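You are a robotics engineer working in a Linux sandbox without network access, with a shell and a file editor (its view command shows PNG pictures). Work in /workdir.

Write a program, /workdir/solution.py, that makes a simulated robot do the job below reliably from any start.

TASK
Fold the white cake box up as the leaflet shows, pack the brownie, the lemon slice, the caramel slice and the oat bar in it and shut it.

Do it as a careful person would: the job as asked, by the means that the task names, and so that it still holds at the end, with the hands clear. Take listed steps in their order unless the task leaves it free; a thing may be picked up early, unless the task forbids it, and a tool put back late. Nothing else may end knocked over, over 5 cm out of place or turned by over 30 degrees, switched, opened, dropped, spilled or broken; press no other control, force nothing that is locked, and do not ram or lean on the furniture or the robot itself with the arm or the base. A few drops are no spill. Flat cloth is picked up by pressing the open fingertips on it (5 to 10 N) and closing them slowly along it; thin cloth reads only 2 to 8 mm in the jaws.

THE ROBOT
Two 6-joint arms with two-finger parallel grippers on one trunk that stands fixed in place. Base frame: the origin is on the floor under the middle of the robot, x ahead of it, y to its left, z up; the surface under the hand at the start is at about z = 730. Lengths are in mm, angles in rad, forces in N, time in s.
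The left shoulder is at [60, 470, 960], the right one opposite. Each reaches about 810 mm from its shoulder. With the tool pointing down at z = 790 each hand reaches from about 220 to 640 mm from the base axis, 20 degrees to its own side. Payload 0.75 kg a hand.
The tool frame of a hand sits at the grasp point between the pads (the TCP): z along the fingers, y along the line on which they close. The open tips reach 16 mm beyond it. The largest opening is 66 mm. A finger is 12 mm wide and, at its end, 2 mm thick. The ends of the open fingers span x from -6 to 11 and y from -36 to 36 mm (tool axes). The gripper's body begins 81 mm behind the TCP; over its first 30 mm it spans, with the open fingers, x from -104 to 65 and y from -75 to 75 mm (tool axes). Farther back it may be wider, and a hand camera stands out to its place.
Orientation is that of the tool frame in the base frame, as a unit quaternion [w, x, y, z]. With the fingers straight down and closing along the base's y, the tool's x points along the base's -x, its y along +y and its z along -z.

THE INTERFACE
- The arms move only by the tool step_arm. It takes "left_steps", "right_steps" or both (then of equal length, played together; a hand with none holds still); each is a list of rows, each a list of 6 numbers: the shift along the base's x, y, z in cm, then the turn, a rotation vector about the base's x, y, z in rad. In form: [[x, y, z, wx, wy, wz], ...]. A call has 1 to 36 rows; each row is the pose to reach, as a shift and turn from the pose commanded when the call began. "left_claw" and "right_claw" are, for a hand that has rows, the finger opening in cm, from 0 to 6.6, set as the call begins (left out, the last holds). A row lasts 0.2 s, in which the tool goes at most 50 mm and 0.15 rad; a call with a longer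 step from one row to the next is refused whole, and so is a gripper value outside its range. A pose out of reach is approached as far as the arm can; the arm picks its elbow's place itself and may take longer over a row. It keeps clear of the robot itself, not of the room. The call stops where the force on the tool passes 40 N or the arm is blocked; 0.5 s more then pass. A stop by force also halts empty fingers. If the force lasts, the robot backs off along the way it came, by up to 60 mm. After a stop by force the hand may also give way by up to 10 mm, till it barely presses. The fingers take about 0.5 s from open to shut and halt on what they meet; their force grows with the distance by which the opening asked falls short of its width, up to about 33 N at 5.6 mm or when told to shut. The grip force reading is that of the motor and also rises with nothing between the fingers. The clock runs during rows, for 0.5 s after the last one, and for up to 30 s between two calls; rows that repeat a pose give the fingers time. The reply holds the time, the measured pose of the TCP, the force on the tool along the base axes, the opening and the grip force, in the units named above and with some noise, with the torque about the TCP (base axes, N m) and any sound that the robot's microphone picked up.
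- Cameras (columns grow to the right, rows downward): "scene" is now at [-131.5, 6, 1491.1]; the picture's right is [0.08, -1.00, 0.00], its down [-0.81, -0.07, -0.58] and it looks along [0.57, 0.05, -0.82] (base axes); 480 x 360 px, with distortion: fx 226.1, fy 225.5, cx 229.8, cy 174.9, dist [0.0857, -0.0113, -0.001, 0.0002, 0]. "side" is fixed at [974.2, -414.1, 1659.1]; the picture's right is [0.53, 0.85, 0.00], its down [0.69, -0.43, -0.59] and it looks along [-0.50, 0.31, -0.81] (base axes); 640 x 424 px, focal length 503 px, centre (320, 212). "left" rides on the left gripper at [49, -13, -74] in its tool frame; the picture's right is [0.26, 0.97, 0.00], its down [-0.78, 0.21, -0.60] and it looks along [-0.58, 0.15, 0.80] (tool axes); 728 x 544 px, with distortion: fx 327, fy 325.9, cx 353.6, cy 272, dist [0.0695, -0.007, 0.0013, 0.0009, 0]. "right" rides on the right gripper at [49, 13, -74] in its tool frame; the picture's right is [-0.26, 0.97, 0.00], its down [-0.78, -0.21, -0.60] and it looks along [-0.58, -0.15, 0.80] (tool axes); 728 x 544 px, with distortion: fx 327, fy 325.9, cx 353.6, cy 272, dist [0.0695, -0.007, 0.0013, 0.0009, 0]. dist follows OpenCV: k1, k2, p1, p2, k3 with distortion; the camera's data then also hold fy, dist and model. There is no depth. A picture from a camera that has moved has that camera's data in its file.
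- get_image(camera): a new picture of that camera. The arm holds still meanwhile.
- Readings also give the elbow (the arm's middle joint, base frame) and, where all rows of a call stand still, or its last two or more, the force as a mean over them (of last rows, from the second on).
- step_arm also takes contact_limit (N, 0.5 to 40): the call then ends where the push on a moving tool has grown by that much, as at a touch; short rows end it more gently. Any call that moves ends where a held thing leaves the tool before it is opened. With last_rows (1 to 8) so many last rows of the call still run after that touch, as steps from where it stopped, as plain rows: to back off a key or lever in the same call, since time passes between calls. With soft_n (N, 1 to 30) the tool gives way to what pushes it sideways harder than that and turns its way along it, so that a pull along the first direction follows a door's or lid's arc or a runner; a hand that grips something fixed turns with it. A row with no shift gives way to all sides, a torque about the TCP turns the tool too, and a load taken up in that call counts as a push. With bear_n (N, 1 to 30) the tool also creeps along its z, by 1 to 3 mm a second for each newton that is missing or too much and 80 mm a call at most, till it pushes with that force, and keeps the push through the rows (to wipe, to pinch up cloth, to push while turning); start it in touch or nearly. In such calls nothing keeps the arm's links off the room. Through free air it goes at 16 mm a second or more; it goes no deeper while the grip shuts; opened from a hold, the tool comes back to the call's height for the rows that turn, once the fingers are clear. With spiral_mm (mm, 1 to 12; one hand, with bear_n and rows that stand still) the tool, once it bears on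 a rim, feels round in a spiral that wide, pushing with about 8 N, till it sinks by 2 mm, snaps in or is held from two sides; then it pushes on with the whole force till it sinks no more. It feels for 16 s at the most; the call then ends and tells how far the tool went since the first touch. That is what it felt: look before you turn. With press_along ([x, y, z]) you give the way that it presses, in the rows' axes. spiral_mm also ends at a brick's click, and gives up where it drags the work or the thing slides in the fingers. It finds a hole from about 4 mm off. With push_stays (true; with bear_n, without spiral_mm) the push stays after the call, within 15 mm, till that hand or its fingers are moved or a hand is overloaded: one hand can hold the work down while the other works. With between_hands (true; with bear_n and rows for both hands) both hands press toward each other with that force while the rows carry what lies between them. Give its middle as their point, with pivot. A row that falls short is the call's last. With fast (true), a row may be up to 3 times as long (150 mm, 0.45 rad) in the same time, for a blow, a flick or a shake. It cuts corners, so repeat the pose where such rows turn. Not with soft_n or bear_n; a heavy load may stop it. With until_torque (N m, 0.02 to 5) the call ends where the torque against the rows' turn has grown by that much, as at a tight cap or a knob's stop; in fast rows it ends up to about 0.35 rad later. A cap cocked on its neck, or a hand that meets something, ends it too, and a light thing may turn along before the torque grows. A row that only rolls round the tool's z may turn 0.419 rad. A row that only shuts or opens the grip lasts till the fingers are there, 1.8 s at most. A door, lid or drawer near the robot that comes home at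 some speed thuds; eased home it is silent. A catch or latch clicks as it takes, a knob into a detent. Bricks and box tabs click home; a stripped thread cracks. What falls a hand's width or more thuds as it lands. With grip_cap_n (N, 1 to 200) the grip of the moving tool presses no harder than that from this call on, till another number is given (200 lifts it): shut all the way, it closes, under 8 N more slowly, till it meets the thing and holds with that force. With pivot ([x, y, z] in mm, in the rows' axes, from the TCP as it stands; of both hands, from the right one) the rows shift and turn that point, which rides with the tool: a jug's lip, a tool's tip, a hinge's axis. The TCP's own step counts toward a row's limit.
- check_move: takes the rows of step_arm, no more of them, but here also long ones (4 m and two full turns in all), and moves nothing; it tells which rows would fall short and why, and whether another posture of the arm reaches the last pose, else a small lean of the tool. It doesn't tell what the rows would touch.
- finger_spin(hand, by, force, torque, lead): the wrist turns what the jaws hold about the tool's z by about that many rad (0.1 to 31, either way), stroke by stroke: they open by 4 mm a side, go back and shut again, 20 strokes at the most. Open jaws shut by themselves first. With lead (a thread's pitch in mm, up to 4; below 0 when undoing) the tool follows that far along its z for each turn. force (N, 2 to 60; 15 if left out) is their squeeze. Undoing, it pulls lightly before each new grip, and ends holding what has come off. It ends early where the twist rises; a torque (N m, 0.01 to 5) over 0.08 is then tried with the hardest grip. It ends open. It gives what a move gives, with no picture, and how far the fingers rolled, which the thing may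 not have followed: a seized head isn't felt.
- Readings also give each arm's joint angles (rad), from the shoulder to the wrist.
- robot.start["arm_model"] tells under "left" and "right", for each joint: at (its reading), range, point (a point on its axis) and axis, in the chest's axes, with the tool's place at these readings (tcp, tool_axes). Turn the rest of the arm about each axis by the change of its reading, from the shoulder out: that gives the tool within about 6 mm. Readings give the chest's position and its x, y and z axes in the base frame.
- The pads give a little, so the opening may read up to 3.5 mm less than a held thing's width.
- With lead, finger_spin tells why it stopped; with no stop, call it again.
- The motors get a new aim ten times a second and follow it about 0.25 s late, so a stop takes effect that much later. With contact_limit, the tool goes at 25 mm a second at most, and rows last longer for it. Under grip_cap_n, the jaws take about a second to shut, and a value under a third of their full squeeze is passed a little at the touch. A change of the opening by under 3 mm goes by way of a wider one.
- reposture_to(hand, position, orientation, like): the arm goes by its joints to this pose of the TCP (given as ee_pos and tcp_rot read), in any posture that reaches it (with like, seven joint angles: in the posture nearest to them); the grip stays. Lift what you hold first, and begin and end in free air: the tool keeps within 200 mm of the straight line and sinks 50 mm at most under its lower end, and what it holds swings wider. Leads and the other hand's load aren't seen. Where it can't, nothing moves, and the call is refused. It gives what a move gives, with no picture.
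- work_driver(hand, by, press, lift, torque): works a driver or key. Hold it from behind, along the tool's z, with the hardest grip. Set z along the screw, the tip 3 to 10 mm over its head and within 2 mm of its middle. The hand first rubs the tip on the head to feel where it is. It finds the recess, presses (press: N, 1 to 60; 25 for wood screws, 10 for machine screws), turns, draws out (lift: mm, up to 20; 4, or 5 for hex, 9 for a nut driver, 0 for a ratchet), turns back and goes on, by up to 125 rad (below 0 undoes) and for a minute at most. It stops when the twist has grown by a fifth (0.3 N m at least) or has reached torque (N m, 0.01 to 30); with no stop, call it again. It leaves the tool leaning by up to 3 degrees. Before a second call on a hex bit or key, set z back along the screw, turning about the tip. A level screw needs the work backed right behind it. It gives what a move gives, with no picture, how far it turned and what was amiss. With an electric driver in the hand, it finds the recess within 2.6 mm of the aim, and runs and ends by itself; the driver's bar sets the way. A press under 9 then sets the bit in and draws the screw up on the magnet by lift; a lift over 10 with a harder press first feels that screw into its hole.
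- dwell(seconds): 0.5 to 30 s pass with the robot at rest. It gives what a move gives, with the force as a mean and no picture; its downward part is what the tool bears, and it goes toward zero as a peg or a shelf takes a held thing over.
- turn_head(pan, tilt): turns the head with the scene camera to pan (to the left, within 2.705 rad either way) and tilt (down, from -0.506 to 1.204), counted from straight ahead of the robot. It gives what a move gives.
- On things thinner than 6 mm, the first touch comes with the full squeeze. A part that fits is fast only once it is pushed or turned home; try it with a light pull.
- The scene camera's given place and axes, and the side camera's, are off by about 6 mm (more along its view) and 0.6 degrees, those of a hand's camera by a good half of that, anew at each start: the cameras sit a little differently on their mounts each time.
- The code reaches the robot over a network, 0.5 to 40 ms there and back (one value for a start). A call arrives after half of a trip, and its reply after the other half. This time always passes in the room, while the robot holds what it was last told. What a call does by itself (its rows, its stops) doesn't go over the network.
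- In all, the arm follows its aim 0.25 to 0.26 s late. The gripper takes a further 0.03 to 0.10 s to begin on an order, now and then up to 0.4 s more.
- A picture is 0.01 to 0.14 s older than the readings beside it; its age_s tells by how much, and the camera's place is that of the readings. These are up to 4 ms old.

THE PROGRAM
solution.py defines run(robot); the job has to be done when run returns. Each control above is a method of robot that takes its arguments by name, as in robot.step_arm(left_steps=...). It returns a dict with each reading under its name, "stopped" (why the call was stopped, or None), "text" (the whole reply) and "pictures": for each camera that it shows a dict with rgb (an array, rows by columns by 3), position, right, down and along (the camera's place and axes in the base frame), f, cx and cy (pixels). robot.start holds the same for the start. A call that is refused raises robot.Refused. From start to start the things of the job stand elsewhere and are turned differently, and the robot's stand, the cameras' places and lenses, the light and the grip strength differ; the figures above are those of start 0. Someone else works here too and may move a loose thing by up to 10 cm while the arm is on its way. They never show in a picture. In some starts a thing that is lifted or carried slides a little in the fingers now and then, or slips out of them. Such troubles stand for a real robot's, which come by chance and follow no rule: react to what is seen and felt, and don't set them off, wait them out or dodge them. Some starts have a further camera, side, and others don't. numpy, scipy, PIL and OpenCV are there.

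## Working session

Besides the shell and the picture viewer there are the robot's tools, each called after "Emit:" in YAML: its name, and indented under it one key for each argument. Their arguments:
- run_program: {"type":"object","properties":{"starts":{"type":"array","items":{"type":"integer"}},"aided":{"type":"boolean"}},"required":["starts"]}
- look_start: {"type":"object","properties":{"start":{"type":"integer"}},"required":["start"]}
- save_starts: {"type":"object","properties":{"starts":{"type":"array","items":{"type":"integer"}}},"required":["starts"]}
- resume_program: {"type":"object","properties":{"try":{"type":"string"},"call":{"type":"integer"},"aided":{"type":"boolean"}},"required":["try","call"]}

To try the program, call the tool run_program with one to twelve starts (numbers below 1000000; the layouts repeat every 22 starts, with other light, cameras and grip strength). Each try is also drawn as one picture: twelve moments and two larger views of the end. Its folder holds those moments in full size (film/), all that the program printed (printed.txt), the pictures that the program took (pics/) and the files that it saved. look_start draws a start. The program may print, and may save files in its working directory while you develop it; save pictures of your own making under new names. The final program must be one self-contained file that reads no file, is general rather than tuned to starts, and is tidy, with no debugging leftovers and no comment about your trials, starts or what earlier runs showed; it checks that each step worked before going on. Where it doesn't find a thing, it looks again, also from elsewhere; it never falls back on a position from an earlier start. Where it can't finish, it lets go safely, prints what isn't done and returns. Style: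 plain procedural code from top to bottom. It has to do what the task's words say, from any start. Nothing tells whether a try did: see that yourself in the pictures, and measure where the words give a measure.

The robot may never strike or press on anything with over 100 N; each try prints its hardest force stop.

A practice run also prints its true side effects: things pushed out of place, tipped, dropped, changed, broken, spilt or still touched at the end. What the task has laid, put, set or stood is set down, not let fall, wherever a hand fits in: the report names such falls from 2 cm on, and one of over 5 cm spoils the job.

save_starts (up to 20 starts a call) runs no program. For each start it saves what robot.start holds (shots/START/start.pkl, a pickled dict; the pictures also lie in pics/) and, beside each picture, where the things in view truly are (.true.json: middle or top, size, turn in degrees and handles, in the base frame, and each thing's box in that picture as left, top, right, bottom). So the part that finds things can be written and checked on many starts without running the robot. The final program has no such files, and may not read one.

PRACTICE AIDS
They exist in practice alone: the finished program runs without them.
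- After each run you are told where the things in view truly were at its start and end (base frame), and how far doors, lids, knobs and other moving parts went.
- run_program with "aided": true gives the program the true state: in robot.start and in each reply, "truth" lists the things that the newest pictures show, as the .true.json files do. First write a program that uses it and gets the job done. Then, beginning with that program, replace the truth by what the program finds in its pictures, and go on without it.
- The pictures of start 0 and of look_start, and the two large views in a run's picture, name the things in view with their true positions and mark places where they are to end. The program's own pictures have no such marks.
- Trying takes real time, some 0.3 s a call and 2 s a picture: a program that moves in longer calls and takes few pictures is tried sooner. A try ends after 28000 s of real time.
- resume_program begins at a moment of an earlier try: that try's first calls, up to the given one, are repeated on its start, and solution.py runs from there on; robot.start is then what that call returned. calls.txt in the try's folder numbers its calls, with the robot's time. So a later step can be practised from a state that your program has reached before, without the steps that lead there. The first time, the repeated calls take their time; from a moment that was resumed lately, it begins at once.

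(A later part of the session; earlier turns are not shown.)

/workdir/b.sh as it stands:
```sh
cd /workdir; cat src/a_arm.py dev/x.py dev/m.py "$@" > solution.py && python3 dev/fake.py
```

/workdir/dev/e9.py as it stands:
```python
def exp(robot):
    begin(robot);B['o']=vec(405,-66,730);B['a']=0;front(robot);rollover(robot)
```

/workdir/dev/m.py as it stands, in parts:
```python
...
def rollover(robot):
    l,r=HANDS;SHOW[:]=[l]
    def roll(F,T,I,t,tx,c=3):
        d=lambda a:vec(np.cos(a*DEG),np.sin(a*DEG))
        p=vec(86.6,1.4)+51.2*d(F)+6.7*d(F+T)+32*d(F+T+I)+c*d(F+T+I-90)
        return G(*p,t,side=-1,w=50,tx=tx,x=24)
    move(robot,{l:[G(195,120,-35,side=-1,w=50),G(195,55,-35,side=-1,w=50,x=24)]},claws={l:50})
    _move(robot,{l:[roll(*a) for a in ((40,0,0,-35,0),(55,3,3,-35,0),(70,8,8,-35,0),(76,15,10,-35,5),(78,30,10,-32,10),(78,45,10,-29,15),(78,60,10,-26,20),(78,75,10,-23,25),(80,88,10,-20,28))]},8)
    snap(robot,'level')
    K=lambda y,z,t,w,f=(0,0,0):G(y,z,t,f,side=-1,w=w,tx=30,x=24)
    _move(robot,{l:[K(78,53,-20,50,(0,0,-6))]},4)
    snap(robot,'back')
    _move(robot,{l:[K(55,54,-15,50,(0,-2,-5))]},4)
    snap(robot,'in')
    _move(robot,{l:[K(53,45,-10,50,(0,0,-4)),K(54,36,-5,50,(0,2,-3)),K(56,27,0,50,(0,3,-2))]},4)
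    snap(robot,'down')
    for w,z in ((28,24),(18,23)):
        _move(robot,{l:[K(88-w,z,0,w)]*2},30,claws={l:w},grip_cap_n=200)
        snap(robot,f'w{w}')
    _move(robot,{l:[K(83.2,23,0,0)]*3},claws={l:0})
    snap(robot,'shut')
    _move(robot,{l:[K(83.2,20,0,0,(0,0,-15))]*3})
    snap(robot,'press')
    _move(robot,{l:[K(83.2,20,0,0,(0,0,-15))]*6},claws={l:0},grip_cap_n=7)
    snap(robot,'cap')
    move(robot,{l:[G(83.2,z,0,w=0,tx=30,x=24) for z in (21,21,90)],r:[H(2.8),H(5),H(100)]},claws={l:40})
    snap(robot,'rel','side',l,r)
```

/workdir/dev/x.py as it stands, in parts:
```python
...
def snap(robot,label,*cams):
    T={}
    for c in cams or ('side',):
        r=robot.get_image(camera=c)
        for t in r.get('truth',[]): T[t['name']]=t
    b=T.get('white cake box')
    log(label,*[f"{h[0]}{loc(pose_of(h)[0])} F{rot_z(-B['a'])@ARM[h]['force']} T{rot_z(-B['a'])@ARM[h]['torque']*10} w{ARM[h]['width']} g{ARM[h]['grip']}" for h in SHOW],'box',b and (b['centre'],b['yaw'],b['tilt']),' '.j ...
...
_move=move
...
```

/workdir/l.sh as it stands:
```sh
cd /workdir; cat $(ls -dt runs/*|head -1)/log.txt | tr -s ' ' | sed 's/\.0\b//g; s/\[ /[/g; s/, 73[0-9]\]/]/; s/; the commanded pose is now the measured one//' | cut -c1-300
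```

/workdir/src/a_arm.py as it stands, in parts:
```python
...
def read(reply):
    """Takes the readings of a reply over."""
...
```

Emit:
resume_program:
  try: "040_start13"
  call: 111
  aided: true

```text
start 13: the program ran to its end; ended at 259 s after 48 calls; force stops 0; side effects: bake box front is still touched; bake box inner is still touched; picture: runs/042_start13/film.png
truly, at the start (base frame, mm): white cake box middle [426.0, -54.0, 731.0], turned -171.0 degrees; brownie middle [276.0, 260.0, 746.0], turned -93.0 degrees; white cake box inside top [426.0, -56.0, 733.0], turned -171.0 degrees; lemon slice middle [348.0, 259.0, 744.0], turned -98.0 degrees; caramel slice middle [420.0, 253.0, 745.0], turned -100.0 degrees; oat bar middle [491.0, 239.0, 745.0], turned -94.0 degrees; chimney biscuit middle [468.0, 478.0, 766.0], turned -90.0 degrees; white cake box right front ear middle [282.0, 36.0, 731.0], turned to -0.0 degrees (shut 90.0, open 0.0); white cake box right side middle [300.0, -75.0, 731.0], turned to 0.0 degrees (shut 90.0, open 0.0); forked tree biscuit middle [516.0, 478.0, 776.0], turned -90.0 degrees; forked tree biscuit middle [564.0, 478.0, 776.0], turned -90.0 degrees; white cake box front wall middle [407.0, 57.0, 731.0], turned to -0.0 degrees (shut 90.0, open 0.0); white cake box wall top middle [402.0, 85.0, 731.0], turned to -0.0 degrees (shut 90.0, open 0.0); snowman biscuit middle [516.0, 563.0, 775.0], turned -90.0 degrees; white cake box right back ear middle [319.0, -185.0, 731.0], turned to 0.0 degrees (shut 90.0, open 0.0); fence biscuit middle [468.0, 563.0, 760.0], turned -90.0 degrees
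truly, at the end (base frame, mm): white cake box middle [405.0, -50.0, 803.0], turned -179.0 degrees; brownie middle [276.0, 260.0, 746.0], turned -93.0 degrees; white cake box inside top [405.0, -52.0, 804.0], turned -179.0 degrees; lemon slice middle [348.0, 259.0, 744.0], turned -98.0 degrees; caramel slice middle [420.0, 253.0, 745.0], turned -100.0 degrees; oat bar middle [491.0, 239.0, 745.0], turned -94.0 degrees; white cake box inner wall middle [404.0, 13.0, 843.0], turned to 62.4 degrees (shut 90.0, open 0.0); white cake box front wall middle [403.0, 36.0, 835.0], turned to 85.6 degrees (shut 90.0, open 0.0); white cake box wall top middle [403.0, 33.0, 861.0], turned to 74.7 degrees (shut 90.0, open 0.0); white cake box left back ear middle [480.0, -128.0, 824.0], turned to 102.0 degrees (shut 90.0, open 0.0); white cake box back wall middle [407.0, -162.0, 795.0], turned to -1.7 degrees (shut 90.0, open 0.0); white cake box right back ear middle [334.0, -130.0, 822.0], turned to 102.3 degrees (shut 90.0, open 0.0); white cake box left side middle [506.0, -50.0, 830.0], turned to 90.8 degrees (shut 90.0, open 0.0); white cake box right side middle [304.0, -54.0, 828.0], turned to 91.4 degrees (shut 90.0, open 0.0); white cake box lid middle [409.0, -269.0, 783.0], turned to -0.6 degrees (shut 90.0, open 0.0); white cake box left lid wing middle [526.0, -270.0, 784.0], turned to 0.1 degrees (shut 90.0, open 0.0)
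truly, parts that move: white cake box right front ear turns from 90 (shut) to 0 (open) degrees: -0 at the start, -0 to 104.1 on the way, 89.5 at the end; white cake box right side turns from 90 (shut) to 0 (open) degrees: 0 at the start, 0 to 91.7 on the way, 91.4 at the end; white cake box front wall turns from 90 (shut) to 0 (open) degrees: -0 at the start, -0.2 to 91.4 on the way, 85.6 at the end; white cake box wall top turns from 90 (shut) to 0 (open) degrees: -0 at the start, -0 to 88.5 on the way, 74.7 at the end; white cake box right back ear turns from 90 (shut) to 0 (open) degrees: 0 at the start, 0 to 102.7 on the way, 102.3 at the end; white cake box inner wall turns from 90 (shut) to 0 (open) degrees: 0 at the start, 0 to 76.7 on the way, 62.4 at the end; white cake box back wall turns from 90 (shut) to 0 (open) degrees: -0 at the start, -1.7 to 0.1 on the way, -1.7 at the end; white cake box left front ear turns from 90 (shut) to 0 (open) degrees: 88.3 at the start, 86.3 to 104.3 on the way, 89.4 at the end
```

```bash
cd /workdir && ./l.sh | tail -10 | sed 's/T\[[^]]*\]//g; s/Ebn.*Ebf=...//'
```

```text
level l[32.4 79.3 58.3] F[-3.4 7.5 7. ]  w50.1 g0 box ([403, -64], -179, 0) Sn=85 Sf=82 Efn=104 Eff=98  F=91 T=54 I=21
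back l[32.4 101.2 53.7] F[5. -6.7 5.4]  w50.6 g1.3 box ([403, -64], -179, 0) Sn=85 Sf=86 Efn=88 Eff=86  F=66 T=80 I=22
in l[31. 83.8 46.6] F[-3. 9. 6.4]  w49.6 g0 box ([403, -64], -179, 0) Sn=92 Sf=92 Efn=89 Eff=104  F=83 T=88 I=18
down l[30.3 77.1 48.4] F[-8.5 11.4 20.6]  w48.7 g0.1 box ([403, -64], -179, 0) Sn=92 Sf=92 Efn=89 Eff=104  F=84 T=86 I=22
w28 l[31.1 73.4 48.3] F[-13.6 20.6 22.6]  w37.3 g23.1 box ([404, -65], -179, 0) Sn=92 Sf=92 Efn=90 Eff=104  F=85 T=79 I=32
w18 l[31.1 75. 48.3] F[-5. 5.2 24. ]  w31.7 g24.7 box ([404, -65], -179, 0) Sn=92 Sf=92 Efn=90 Eff=104  F=86 T=73 I=40
shut l[31.5 75.9 48.5] F[-3.3 1.7 21.7]  w28 g23.5 box ([404, -65], -179, 0) Sn=92 Sf=92 Efn=90 Eff=104  F=87 T=68 I=49
press l[27.6 80.5 28.1] F[2.3 -3. 23.3]  w16.2 g24.9 box ([404, -65], -179, 0) Sn=92 Sf=91 Efn=90 Eff=90  F=89 T=87 I=76
cap l[26.4 80.2 25.2] F[1.3 -0.4 19.9]  w17.6 g8.8 box ([404, -65], -179, 0) Sn=92 Sf=91 Efn=90 Eff=90  F=89 T=87 I=77
rel l[20.4 81.2 89.2] F[-1.4 1.1 -4.7]  w41.7 g6.2 box ([405, -50, 803], -179, 4) Sn=91 Sf=91 Efn=90 Eff=89  F=86 T=75 I=62 B=-2 L=-1
```

```bash
cd /workdir && python3 - <<'EOF'
s=open('dev/m.py').read()
s=s.replace("[K(55,54,-15,50,(0,-2,-5))]","[K(74,68,-20,50,(0,0,-2)),K(56,66,-15,50,(0,-3,-3)),K(52,55,-15,50,(0,-3,-4))]")
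s=s.replace("for w,z in ((28,24),(18,23)):","for w,z in ((28,24),):")
open('dev/m.py','w').write(s)
EOF
./b.sh dev/e9.py
```

```text
dry ok 52 {'gap': (27, 48, 'cap l[20.7 8'), 'low': (24, 25)} []
```

Emit:
resume_program:
  try: "040_start13"
  call: 111
  aided: true

```text
start 13: the program ran to its end; ended at 259 s after 46 calls; force stops 0; side effects: bake box front is still touched; bake box inner is still touched; picture: runs/043_start13/film.png
truly, at the start (base frame, mm): white cake box middle [426.0, -54.0, 731.0], turned -171.0 degrees; brownie middle [276.0, 260.0, 746.0], turned -93.0 degrees; white cake box inside top [426.0, -56.0, 733.0], turned -171.0 degrees; lemon slice middle [348.0, 259.0, 744.0], turned -98.0 degrees; caramel slice middle [420.0, 253.0, 745.0], turned -100.0 degrees; oat bar middle [491.0, 239.0, 745.0], turned -94.0 degrees; chimney biscuit middle [468.0, 478.0, 766.0], turned -90.0 degrees; white cake box right front ear middle [282.0, 36.0, 731.0], turned to -0.0 degrees (shut 90.0, open 0.0); white cake box right side middle [300.0, -75.0, 731.0], turned to 0.0 degrees (shut 90.0, open 0.0); forked tree biscuit middle [516.0, 478.0, 776.0], turned -90.0 degrees; forked tree biscuit middle [564.0, 478.0, 776.0], turned -90.0 degrees; white cake box front wall middle [407.0, 57.0, 731.0], turned to -0.0 degrees (shut 90.0, open 0.0); white cake box wall top middle [402.0, 85.0, 731.0], turned to -0.0 degrees (shut 90.0, open 0.0); snowman biscuit middle [516.0, 563.0, 775.0], turned -90.0 degrees; white cake box right back ear middle [319.0, -185.0, 731.0], turned to 0.0 degrees (shut 90.0, open 0.0); fence biscuit middle [468.0, 563.0, 760.0], turned -90.0 degrees
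truly, at the end (base frame, mm): white cake box middle [408.0, -53.0, 801.0], turned -179.0 degrees; brownie middle [276.0, 260.0, 746.0], turned -93.0 degrees; white cake box inside top [408.0, -55.0, 802.0], turned -179.0 degrees; lemon slice middle [348.0, 259.0, 744.0], turned -98.0 degrees; caramel slice middle [420.0, 253.0, 745.0], turned -100.0 degrees; oat bar middle [491.0, 239.0, 745.0], turned -94.0 degrees; white cake box inner wall middle [406.0, 9.0, 838.0], turned to 52.8 degrees (shut 90.0, open 0.0); white cake box front wall middle [406.0, 33.0, 831.0], turned to 87.0 degrees (shut 90.0, open 0.0); white cake box wall top middle [406.0, 29.0, 856.0], turned to 85.2 degrees (shut 90.0, open 0.0); white cake box left back ear middle [482.0, -131.0, 823.0], turned to 102.0 degrees (shut 90.0, open 0.0); white cake box back wall middle [409.0, -166.0, 794.0], turned to -2.3 degrees (shut 90.0, open 0.0); white cake box right back ear middle [335.0, -133.0, 821.0], turned to 102.3 degrees (shut 90.0, open 0.0); white cake box left side middle [509.0, -53.0, 827.0], turned to 90.2 degrees (shut 90.0, open 0.0); white cake box right side middle [306.0, -56.0, 825.0], turned to 90.3 degrees (shut 90.0, open 0.0); white cake box lid middle [411.0, -272.0, 783.0], turned to -0.9 degrees (shut 90.0, open 0.0); white cake box left lid wing middle [528.0, -274.0, 783.0], turned to 0.1 degrees (shut 90.0, open 0.0)
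truly, parts that move: white cake box right front ear turns from 90 (shut) to 0 (open) degrees: -0 at the start, -0 to 104.6 on the way, 89.5 at the end; white cake box right side turns from 90 (shut) to 0 (open) degrees: 0 at the start, 0 to 90.3 on the way, 90.3 at the end; white cake box front wall turns from 90 (shut) to 0 (open) degrees: -0 at the start, -0.2 to 91.4 on the way, 87 at the end; white cake box wall top turns from 90 (shut) to 0 (open) degrees: -0 at the start, -0 to 97.9 on the way, 85.2 at the end; white cake box right back ear turns from 90 (shut) to 0 (open) degrees: 0 at the start, 0 to 102.7 on the way, 102.3 at the end; white cake box inner wall turns from 90 (shut) to 0 (open) degrees: 0 at the start, 0 to 63 on the way, 52.8 at the end; white cake box back wall turns from 90 (shut) to 0 (open) degrees: -0 at the start, -2.3 to 0.1 on the way, -2.3 at the end; white cake box left front ear turns from 90 (shut) to 0 (open) degrees: 88.3 at the start, 86.2 to 98.8 on the way, 89.5 at the end
```

```bash
cd /workdir && ./l.sh | tail -9 | sed 's/T\[[^]]*\]//g; s/Ebn.*Ebf=...//'
```

```text
level l[32.1 79.4 58.1] F[-3.5 7.5 6.7]  w50.1 g0 box ([404, -67], -179, 0) Sn=85 Sf=82 Efn=105 Eff=99  F=91 T=53 I=22
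back l[32.1 101.1 53.8] F[5.6 -6.9 4.9]  w50.6 g1.5 box ([404, -67], -179, 0) Sn=85 Sf=85 Efn=89 Eff=86  F=66 T=79 I=22
in l[27.5 75.7 50.5] F[-3. 8.3 6.7]  w49.4 g0 box ([404, -67], -179, 0) Sn=87 Sf=87 Efn=96 Eff=96  F=91 T=74 I=18
down l[25.8 80.7 29.9] F[-4.6 4.8 7.3]  w50.5 g0.6 box ([404, -67], -179, 0) Sn=90 Sf=90 Efn=92 Eff=92  F=90 T=98 I=36
w28 l[25. 75. 29.9] F[-6.2 12. 8.7]  w28.4 g8.4 box ([404, -67], -179, 0) Sn=90 Sf=90 Efn=92 Eff=92  F=90 T=97 I=44
shut l[26.3 80.3 29.9] F[3. -6.3 -3.1]  w17.3 g23.9 box ([405, -67], -179, 0) Sn=90 Sf=90 Efn=90 Eff=90  F=89 T=97 I=63
press l[26.5 80.4 29.8] F[-1.1 2.7 26.8]  w17.2 g23.2 box ([405, -67], -179, 0) Sn=90 Sf=90 Efn=90 Eff=90  F=89 T=97 I=63
cap l[25.7 79.6 25.3] F[-1.6 5.1 21. ]  w19.4 g8.5 box ([405, -67], -179, 0) Sn=90 Sf=90 Efn=90 Eff=90  F=89 T=97 I=63
rel l[21.8 80.9 88.1] F[-1.2 0.1 -4.1]  w41.5 g6 box ([408, -53, 801], -179, 3) Sn=90 Sf=90 Efn=90 Eff=90  F=87 T=85 I=53 B=-2 L=-1
```

```bash
cd /workdir && python3 - <<'EOF'
s=open('dev/m.py').read()
a=s.index("    _move(robot,{l:[K(74,68");
s=s[:a]+'''    _move(robot,{l:[K(74,68,-20,50,(0,0,-2)),K(56,66,-15,50,(0,-3,-3)),K(54,58,-15,50,(0,0,-5))]},4)
    snap(robot,'in')
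    _move(robot,{l:[K(54,50,-10,50,(0,2,-5)),K(57,42,-5,50,(0,4,-4)),K(60,36,0,50,(0,5,-2))]},4)
    snap(robot,'down')
    _move(robot,{l:[K(83.2,33,0,0)]*3},claws={l:0},grip_cap_n=200)
    snap(robot,'shut')
    _move(robot,{l:[K(83.2,z,0,0,(0,0,-15)) for z in (33,30,27,24,21,18,15)]},claws={l:0},grip_cap_n=9)
    snap(robot,'cap')
    _move(robot,{l:[K(83.2,15,0,0,(0,0,-5))]*3},claws={l:0},grip_cap_n=200)
    snap(robot,'shut')
'''
open('dev/m.py','w').write(s)
EOF
./b.sh dev/e9.py
```

```text
dry ok 46 {'gap': (44, 44, 'cap l[17.6 9'), 'low': (24, 25)} []
```

Emit:
resume_program:
  try: "040_start13"
  call: 111
  aided: true

```text
start 13: the program ran to its end; ended at 256 s after 40 calls; force stops 0; side effects: bake box is still touched; bake box front is still touched; bake box inner is still touched; picture: runs/044_start13/film.png
truly, at the start (base frame, mm): white cake box middle [426.0, -54.0, 731.0], turned -171.0 degrees; brownie middle [276.0, 260.0, 746.0], turned -93.0 degrees; white cake box inside top [426.0, -56.0, 733.0], turned -171.0 degrees; lemon slice middle [348.0, 259.0, 744.0], turned -98.0 degrees; caramel slice middle [420.0, 253.0, 745.0], turned -100.0 degrees; oat bar middle [491.0, 239.0, 745.0], turned -94.0 degrees; chimney biscuit middle [468.0, 478.0, 766.0], turned -90.0 degrees; white cake box right front ear middle [282.0, 36.0, 731.0], turned to -0.0 degrees (shut 90.0, open 0.0); white cake box right side middle [300.0, -75.0, 731.0], turned to 0.0 degrees (shut 90.0, open 0.0); forked tree biscuit middle [516.0, 478.0, 776.0], turned -90.0 degrees; forked tree biscuit middle [564.0, 478.0, 776.0], turned -90.0 degrees; white cake box front wall middle [407.0, 57.0, 731.0], turned to -0.0 degrees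 (shut 90.0, open 0.0); white cake box wall top middle [402.0, 85.0, 731.0], turned to -0.0 degrees (shut 90.0, open 0.0); snowman biscuit middle [516.0, 563.0, 775.0], turned -90.0 degrees; white cake box right back ear middle [319.0, -185.0, 731.0], turned to 0.0 degrees (shut 90.0, open 0.0); fence biscuit middle [468.0, 563.0, 760.0], turned -90.0 degrees
truly, at the end (base frame, mm): white cake box middle [404.0, -63.0, 731.0], turned -179.0 degrees; brownie middle [276.0, 260.0, 746.0], turned -93.0 degrees; white cake box inside top [404.0, -65.0, 733.0], turned -179.0 degrees; lemon slice middle [348.0, 259.0, 744.0], turned -98.0 degrees; caramel slice middle [420.0, 253.0, 745.0], turned -100.0 degrees; oat bar middle [491.0, 239.0, 745.0], turned -94.0 degrees; white cake box inner wall middle [403.0, 8.0, 758.0], turned to 63.7 degrees (shut 90.0, open 0.0); white cake box wall top middle [402.0, 21.0, 782.0], turned to 96.1 degrees (shut 90.0, open 0.0); white cake box front wall middle [402.0, 24.0, 757.0], turned to 88.8 degrees (shut 90.0, open 0.0); white cake box left front ear middle [475.0, 22.0, 757.0], turned to 89.5 degrees (shut 90.0, open 0.0); white cake box left back ear middle [480.0, -139.0, 757.0], turned to 102.1 degrees (shut 90.0, open 0.0); white cake box back wall middle [407.0, -176.0, 731.0], turned to 0.1 degrees (shut 90.0, open 0.0); white cake box right front ear middle [330.0, 18.0, 757.0], turned to 89.6 degrees (shut 90.0, open 0.0); white cake box left side middle [506.0, -61.0, 757.0], turned to 90.0 degrees (shut 90.0, open 0.0); white cake box right back ear middle [333.0, -142.0, 757.0], turned to 102.5 degrees (shut 90.0, open 0.0); white cake box right side middle [303.0, -66.0, 757.0], turned to 90.2 degrees (shut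 90.0, open 0.0)
truly, parts that move: white cake box right front ear turns from 90 (shut) to 0 (open) degrees: -0 at the start, -0 to 104 on the way, 89.6 at the end; white cake box right side turns from 90 (shut) to 0 (open) degrees: 0 at the start, 0 to 90.2 on the way, 90.2 at the end; white cake box front wall turns from 90 (shut) to 0 (open) degrees: -0 at the start, -0.2 to 91.4 on the way, 88.8 at the end; white cake box wall top turns from 90 (shut) to 0 (open) degrees: -0 at the start, -0 to 96.5 on the way, 96.1 at the end; white cake box right back ear turns from 90 (shut) to 0 (open) degrees: 0 at the start, 0 to 102.7 on the way, 102.5 at the end; white cake box inner wall turns from 90 (shut) to 0 (open) degrees: 0 at the start, 0 to 64 on the way, 63.7 at the end; white cake box back wall turns from 90 (shut) to 0 (open) degrees: -0 at the start, -0 to 0.1 on the way, 0.1 at the end; white cake box left front ear turns from 90 (shut) to 0 (open) degrees: 88.3 at the start, 86.2 to 98.7 on the way, 89.5 at the end
```

```bash
cd /workdir && ./l.sh | tail -7 | sed 's/T\[[^]]*\]//g; s/Ebn.*Ebf=...//'
```

```text
level l[32.3 79.1 58. ] F[-3.5 8.2 7.3]  w49.7 g0 box ([404, -64], -179, 0) Sn=85 Sf=82 Efn=104 Eff=99  F=91 T=54 I=22
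back l[32.1 101.7 53.5] F[4.5 -6.1 4.9]  w50.4 g1.4 box ([404, -64], -179, 0) Sn=85 Sf=85 Efn=88 Eff=86  F=66 T=80 I=22
in l[27.4 79.4 51. ] F[-2.4 4.9 5.8]  w50.2 g0.3 box ([404, -64], -179, 0) Sn=87 Sf=87 Efn=92 Eff=92  F=87 T=78 I=17
down l[24.6 84. 39.2] F[-3.5 1.2 5.2]  w51 g3.1 box ([404, -64], -179, 0) Sn=90 Sf=90 Efn=90 Eff=90  F=88 T=96 I=28
shut l[24.1 82.9 41. ] F[-7.6 12.3 9.8]  w13.3 g24.9 box ([404, -63], -179, 0) Sn=90 Sf=90 Efn=90 Eff=90  F=90 T=95 I=64
cap l[26.6 80.2 23.4] F[-3.6 5.9 24.3]  w20.1 g11.3 box ([404, -63], -179, 0) Sn=90 Sf=90 Efn=90 Eff=90  F=89 T=96 I=63
shut l[26.8 79.8 22.4] F[1.2 -2.1 14.3]  w20 g24.4 box ([404, -63], -179, 0) Sn=90 Sf=90 Efn=90 Eff=90  F=89 T=96 I=64
```

```bash
cd /workdir && ls && cat b.sh l.sh && cat src/a_arm.py
```

```text
b.sh
dev
l.sh
pics
runs
shots
solution.py
src
start0
cd /workdir; cat src/a_arm.py dev/x.py dev/m.py "$@" > solution.py && python3 dev/fake.py
cd /workdir; cat $(ls -dt runs/*|head -1)/log.txt | tr -s ' ' | sed 's/\.0\b//g; s/\[ /[/g; s/, 73[0-9]\]/]/; s/; the commanded pose is now the measured one//' | cut -c1-300
"""Fold the cake box, pack the four cakes in it and shut it.

Lengths are in mm and angles in rad. A hand's pose is the point midway between the
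ends of its fingers together with the rotation matrix of its tool frame.
"""
import cv2
import numpy as np
from scipy.ndimage import gaussian_filter, map_coordinates
from scipy.spatial.transform import Rotation

DEG = np.pi / 180
EX, EY, EZ = np.eye(3)
HANDS = ("left", "right")
SIGN = {"left": 1.0, "right": -1.0}
TABLE = 730.0


class GiveUp(Exception):
    """A step could not be finished."""


def vec(*values):
    return np.array(values, float)


def unit(v):
    return v / np.linalg.norm(v)


def wrap(angle):
    return (angle + np.pi) % (2 * np.pi) - np.pi


def rot(vector):
    return cv2.Rodrigues(np.asarray(vector, float))[0]


def rotvec(matrix):
    return Rotation.from_matrix(matrix).as_rotvec()


def rot_y(angle):
    c, s = np.cos(angle), np.sin(angle)
    return np.array([[c, 0, s], [0, 1, 0], [-s, 0, c]])


def rot_z(angle):
    c, s = np.cos(angle), np.sin(angle)
    return np.array([[c, -s, 0], [s, c, 0], [0, 0, 1]])


# ---------------------------------------------------------------- the arms

SHOULDER = {hand: vec(60, 470 * SIGN[hand], 960) for hand in HANDS}
UPPER_ARM = vec(59.55, 0, 300)
FOREARM = 300.0
WRIST_TO_TCP = 200.0
TIP = vec(3, 0, 16)
STIFFNESS = vec(80, 230, 230, 30, 60, 15)
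DOWN = np.diag([-1.0, 1, -1])

# Per arm: the pose last commanded, the joint readings, how far the true joints and the
# camera are from the read ones, and the dead band and the sag of the joints.
ARM = {hand: {"offset": np.zeros(6), "mount": np.zeros(6), "sag": np.ones(6), "band": np.ones(6)}
       for hand in HANDS}
SOUNDS = []


def forward(hand, q):
    """The pose of a hand at the joint angles q."""
    upper = rot_z(q[0]) @ rot_y(q[1])
    fore = upper @ rot_y(q[2])
    tool = fore @ rot_z(q[3]) @ rot_y(q[4]) @ rot_z(q[5])
    wrist = SHOULDER[hand] + upper @ UPPER_ARM + fore[:, 2] * FOREARM
    return wrist + tool @ (TIP + EZ * WRIST_TO_TCP), tool


def inverse(hand, point, tool):
    """The joint angles for a pose, with the elbow up and the wrist bent down."""
    wrist = point - tool @ (TIP + EZ * WRIST_TO_TCP) - SHOULDER[hand]
    upper, crook = np.linalg.norm(UPPER_ARM), np.arctan2(UPPER_ARM[0], UPPER_ARM[2])
    bend = np.arccos(np.clip((wrist @ wrist - upper**2 - FOREARM**2) / (2 * upper * FOREARM), -1, 1))
    heading = np.arctan2(wrist[1], wrist[0])
    lean = (np.arctan2(np.hypot(wrist[0], wrist[1]), wrist[2])
            - np.arctan2(FOREARM * np.sin(bend), upper + FOREARM * np.cos(bend)))
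    m = (rot_z(heading) @ rot_y(lean + bend)).T @ tool
    return vec(heading, lean - crook, bend + crook, np.arctan2(m[1, 2], m[0, 2]),
               np.arccos(np.clip(m[2, 2], -1, 1)), np.arctan2(m[2, 1], -m[2, 0]))


def slack(hand, q):
    """How far the joints sag beyond their command, and the half width of their dead band."""
    fore = rot_y(q[1] + q[2])
    wrist = fore @ rot_z(q[3])
    along = (wrist @ rot_y(q[4]))[:, 2]
    moment = vec(-along[1], along[0], 0)
    sag = vec(0, 0.987 * np.sin(q[1] + 0.196) + 0.55 * fore[0, 2] + 0.05 * along[0],
              0.527 * fore[0, 2] + 0.2 * along[0], 0.6 * moment @ fore[:, 2],
              0.3 * moment @ wrist[:, 1] + 0.05, 0)
    band = vec(0.233, 0.231 + 0.431 * sag[1], 0.487, 0.11, 0.11, 0.37)
    return sag * DEG * ARM[hand]["sag"], band * DEG * ARM[hand]["band"]


def read(reply):
    """Takes the readings of a reply over."""
    for hand in HANDS:
        w, x, y, z = reply[hand + "_tcp_rot"]
        tool = Rotation.from_quat([x, y, z, w]).as_matrix()
        ARM[hand]["q"] = inverse(hand, reply[hand + "_ee_pos"] + tool @ TIP, tool)
        ARM[hand]["width"] = reply[hand + "_width"]
        ARM[hand]["force"] = np.array(reply[hand + "_wrist_force"])
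        ARM[hand]["torque"] = np.array(reply[hand + "_torque"])
        ARM[hand]["grip"] = reply[hand + "_grip_force"]
    SOUNDS.extend(line for line in reply["text"].splitlines() if "sound" in line or "heard" in line or "click" in line)


def pose_of(hand):
    """Where a hand truly is."""
    return forward(hand, ARM[hand]["q"] + ARM[hand]["offset"])


def reposture(robot, hand, point, tool):
    """Sends an arm to a pose by its joints, after which its commanded pose is known."""
    x, y, z, w = Rotation.from_matrix(tool).as_quat()
    read(robot.reposture_to(hand=hand, position=(point - tool @ TIP).tolist(), orientation=[w, x, y, z]))
    ARM[hand]["command"] = point, tool
    ARM[hand]["unsure"] = False
    ARM[hand]["aim"] = pose_of(hand)


def jacobian(hand, q):
    """How far the fingertips go (m) and turn (rad) for each rad of each joint."""
    point, tool = forward(hand, q)
    moved = [forward(hand, q + step) for step in np.eye(6) * 1e-5]
    return np.array([np.r_[(p - point) / 1000, rotvec(r @ tool.T)] for p, r in moved]).T * 1e5


def commands_for(hand, poses):
    """The poses to command so that the hand, for all its sag and friction, follows the given ones.

    A third item in a pose is the force with which the fingertips are to push there.
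    """
    arm = ARM[hand]
    sag, band = slack(hand, arm["q"])
    lead = np.clip(wrap(inverse(hand, *arm["command"]) + sag - arm["q"]) / band, -1, 1)
    last = arm["q"]
    commands = []
    for pose in poses:
        q = inverse(hand, *pose[:2]) - arm["offset"]
        sag, band = slack(hand, q)
        lead = np.clip(lead + wrap(q - last) / (0.12 * band + 0.02 * DEG), -1, 1)
        strain = jacobian(hand, q).T @ pose[2] / STIFFNESS if len(pose) > 2 else 0
        commands.append(forward(hand, q - sag + lead * band + strain))
        last = q
    return commands


def rows_between(starts, goals, step, turn):
    """Evenly spaced poses of each hand from its start to its goal."""
    rows = 1 + int(max(max(np.linalg.norm(goals[hand][0] - starts[hand][0]) / step,
                           np.linalg.norm(rotvec(goals[hand][1] @ starts[hand][1].T)) / turn) for hand in goals))
    return [{hand: between(starts[hand], goals[hand], (row + 1) / rows) for hand in goals} for row in range(rows)]


def play(robot, paths, claws=None, **options):
    """Takes the hands through their poses, one pose a row; claws are openings in mm."""
    rows = [{hand: ARM[hand]["command"] for hand in paths}]
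    for goals in zip(*(commands_for(hand, poses) for hand, poses in paths.items())):
        rows += rows_between(rows[-1], dict(zip(paths, goals)), 45, 0.14)
    commands = {hand: [row[hand][:2] for row in rows[1:]] for hand in paths}
    for first in range(0, len(rows) - 1, 36):
        call = dict(options)
        for hand in paths:
            point, tool = ARM[hand]["command"]
            part = commands[hand][first:first + 36]
            call[hand + "_steps"] = [np.r_[(p - r @ TIP - point + tool @ TIP) / 10, rotvec(r @ tool.T)].tolist()
                                     for p, r in part]
            if claws and hand in claws and first == 0:
                call[hand + "_claw"] = claws[hand] / 10
        reply = robot.step_arm(**call)
        read(reply)
        for hand in paths:
            ARM[hand]["command"] = commands[hand][first:first + 36][-1]
            ARM[hand]["aim"] = paths[hand][-1]
        if reply["stopped"] or "out of reach" in reply["text"]:
            SOUNDS.append(str(reply["stopped"]) + str([l for l in reply["text"].splitlines() if "reach" in l]))
            for hand in HANDS:
                ARM[hand]["command"] = forward(hand, ARM[hand]["q"] - 0.6 * slack(hand, ARM[hand]["q"])[0])
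                ARM[hand]["aim"] = pose_of(hand)
                ARM[hand]["unsure"] = True
            return False
    return True


def between(a, b, share):
    pushes = [pose[2] if len(pose) > 2 else np.zeros(6) for pose in (a, b)]
    return (a[0] + (b[0] - a[0]) * share, rot(rotvec(b[1] @ a[1].T) * share) @ a[1],
            pushes[0] + (pushes[1] - pushes[0]) * share)


def move(robot, ways, step=25.0, claws=None, **options):
    """Takes the hands through their waypoints in lockstep, by at most step mm a row."""
    paths = {hand: [] for hand in ways}
    last = {hand: ARM[hand]["aim"] for hand in ways}
    for index in range(max(len(way) for way in ways.values())):
        goal = {hand: way[min(index, len(way) - 1)] for hand, way in ways.items()}
        rows = 1 + int(max(max(np.linalg.norm(goal[hand][0] - last[hand][0]) / step,
                               np.linalg.norm(rotvec(goal[hand][1] @ last[hand][1].T)) / 0.09)
                           for hand in ways))
        for hand in ways:
            paths[hand] += [between(last[hand], goal[hand], (row + 1) / rows) for row in range(rows)]
        last = goal
    return play(robot, paths, claws, **options)


def tool_frame(heading, lean, roll):
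    """Fingers that lean from straight down toward a heading, rolled about themselves (degrees)."""
    return rot_z(heading * DEG) @ rot_y(-lean * DEG) @ rot_z(roll * DEG) @ DOWN
```

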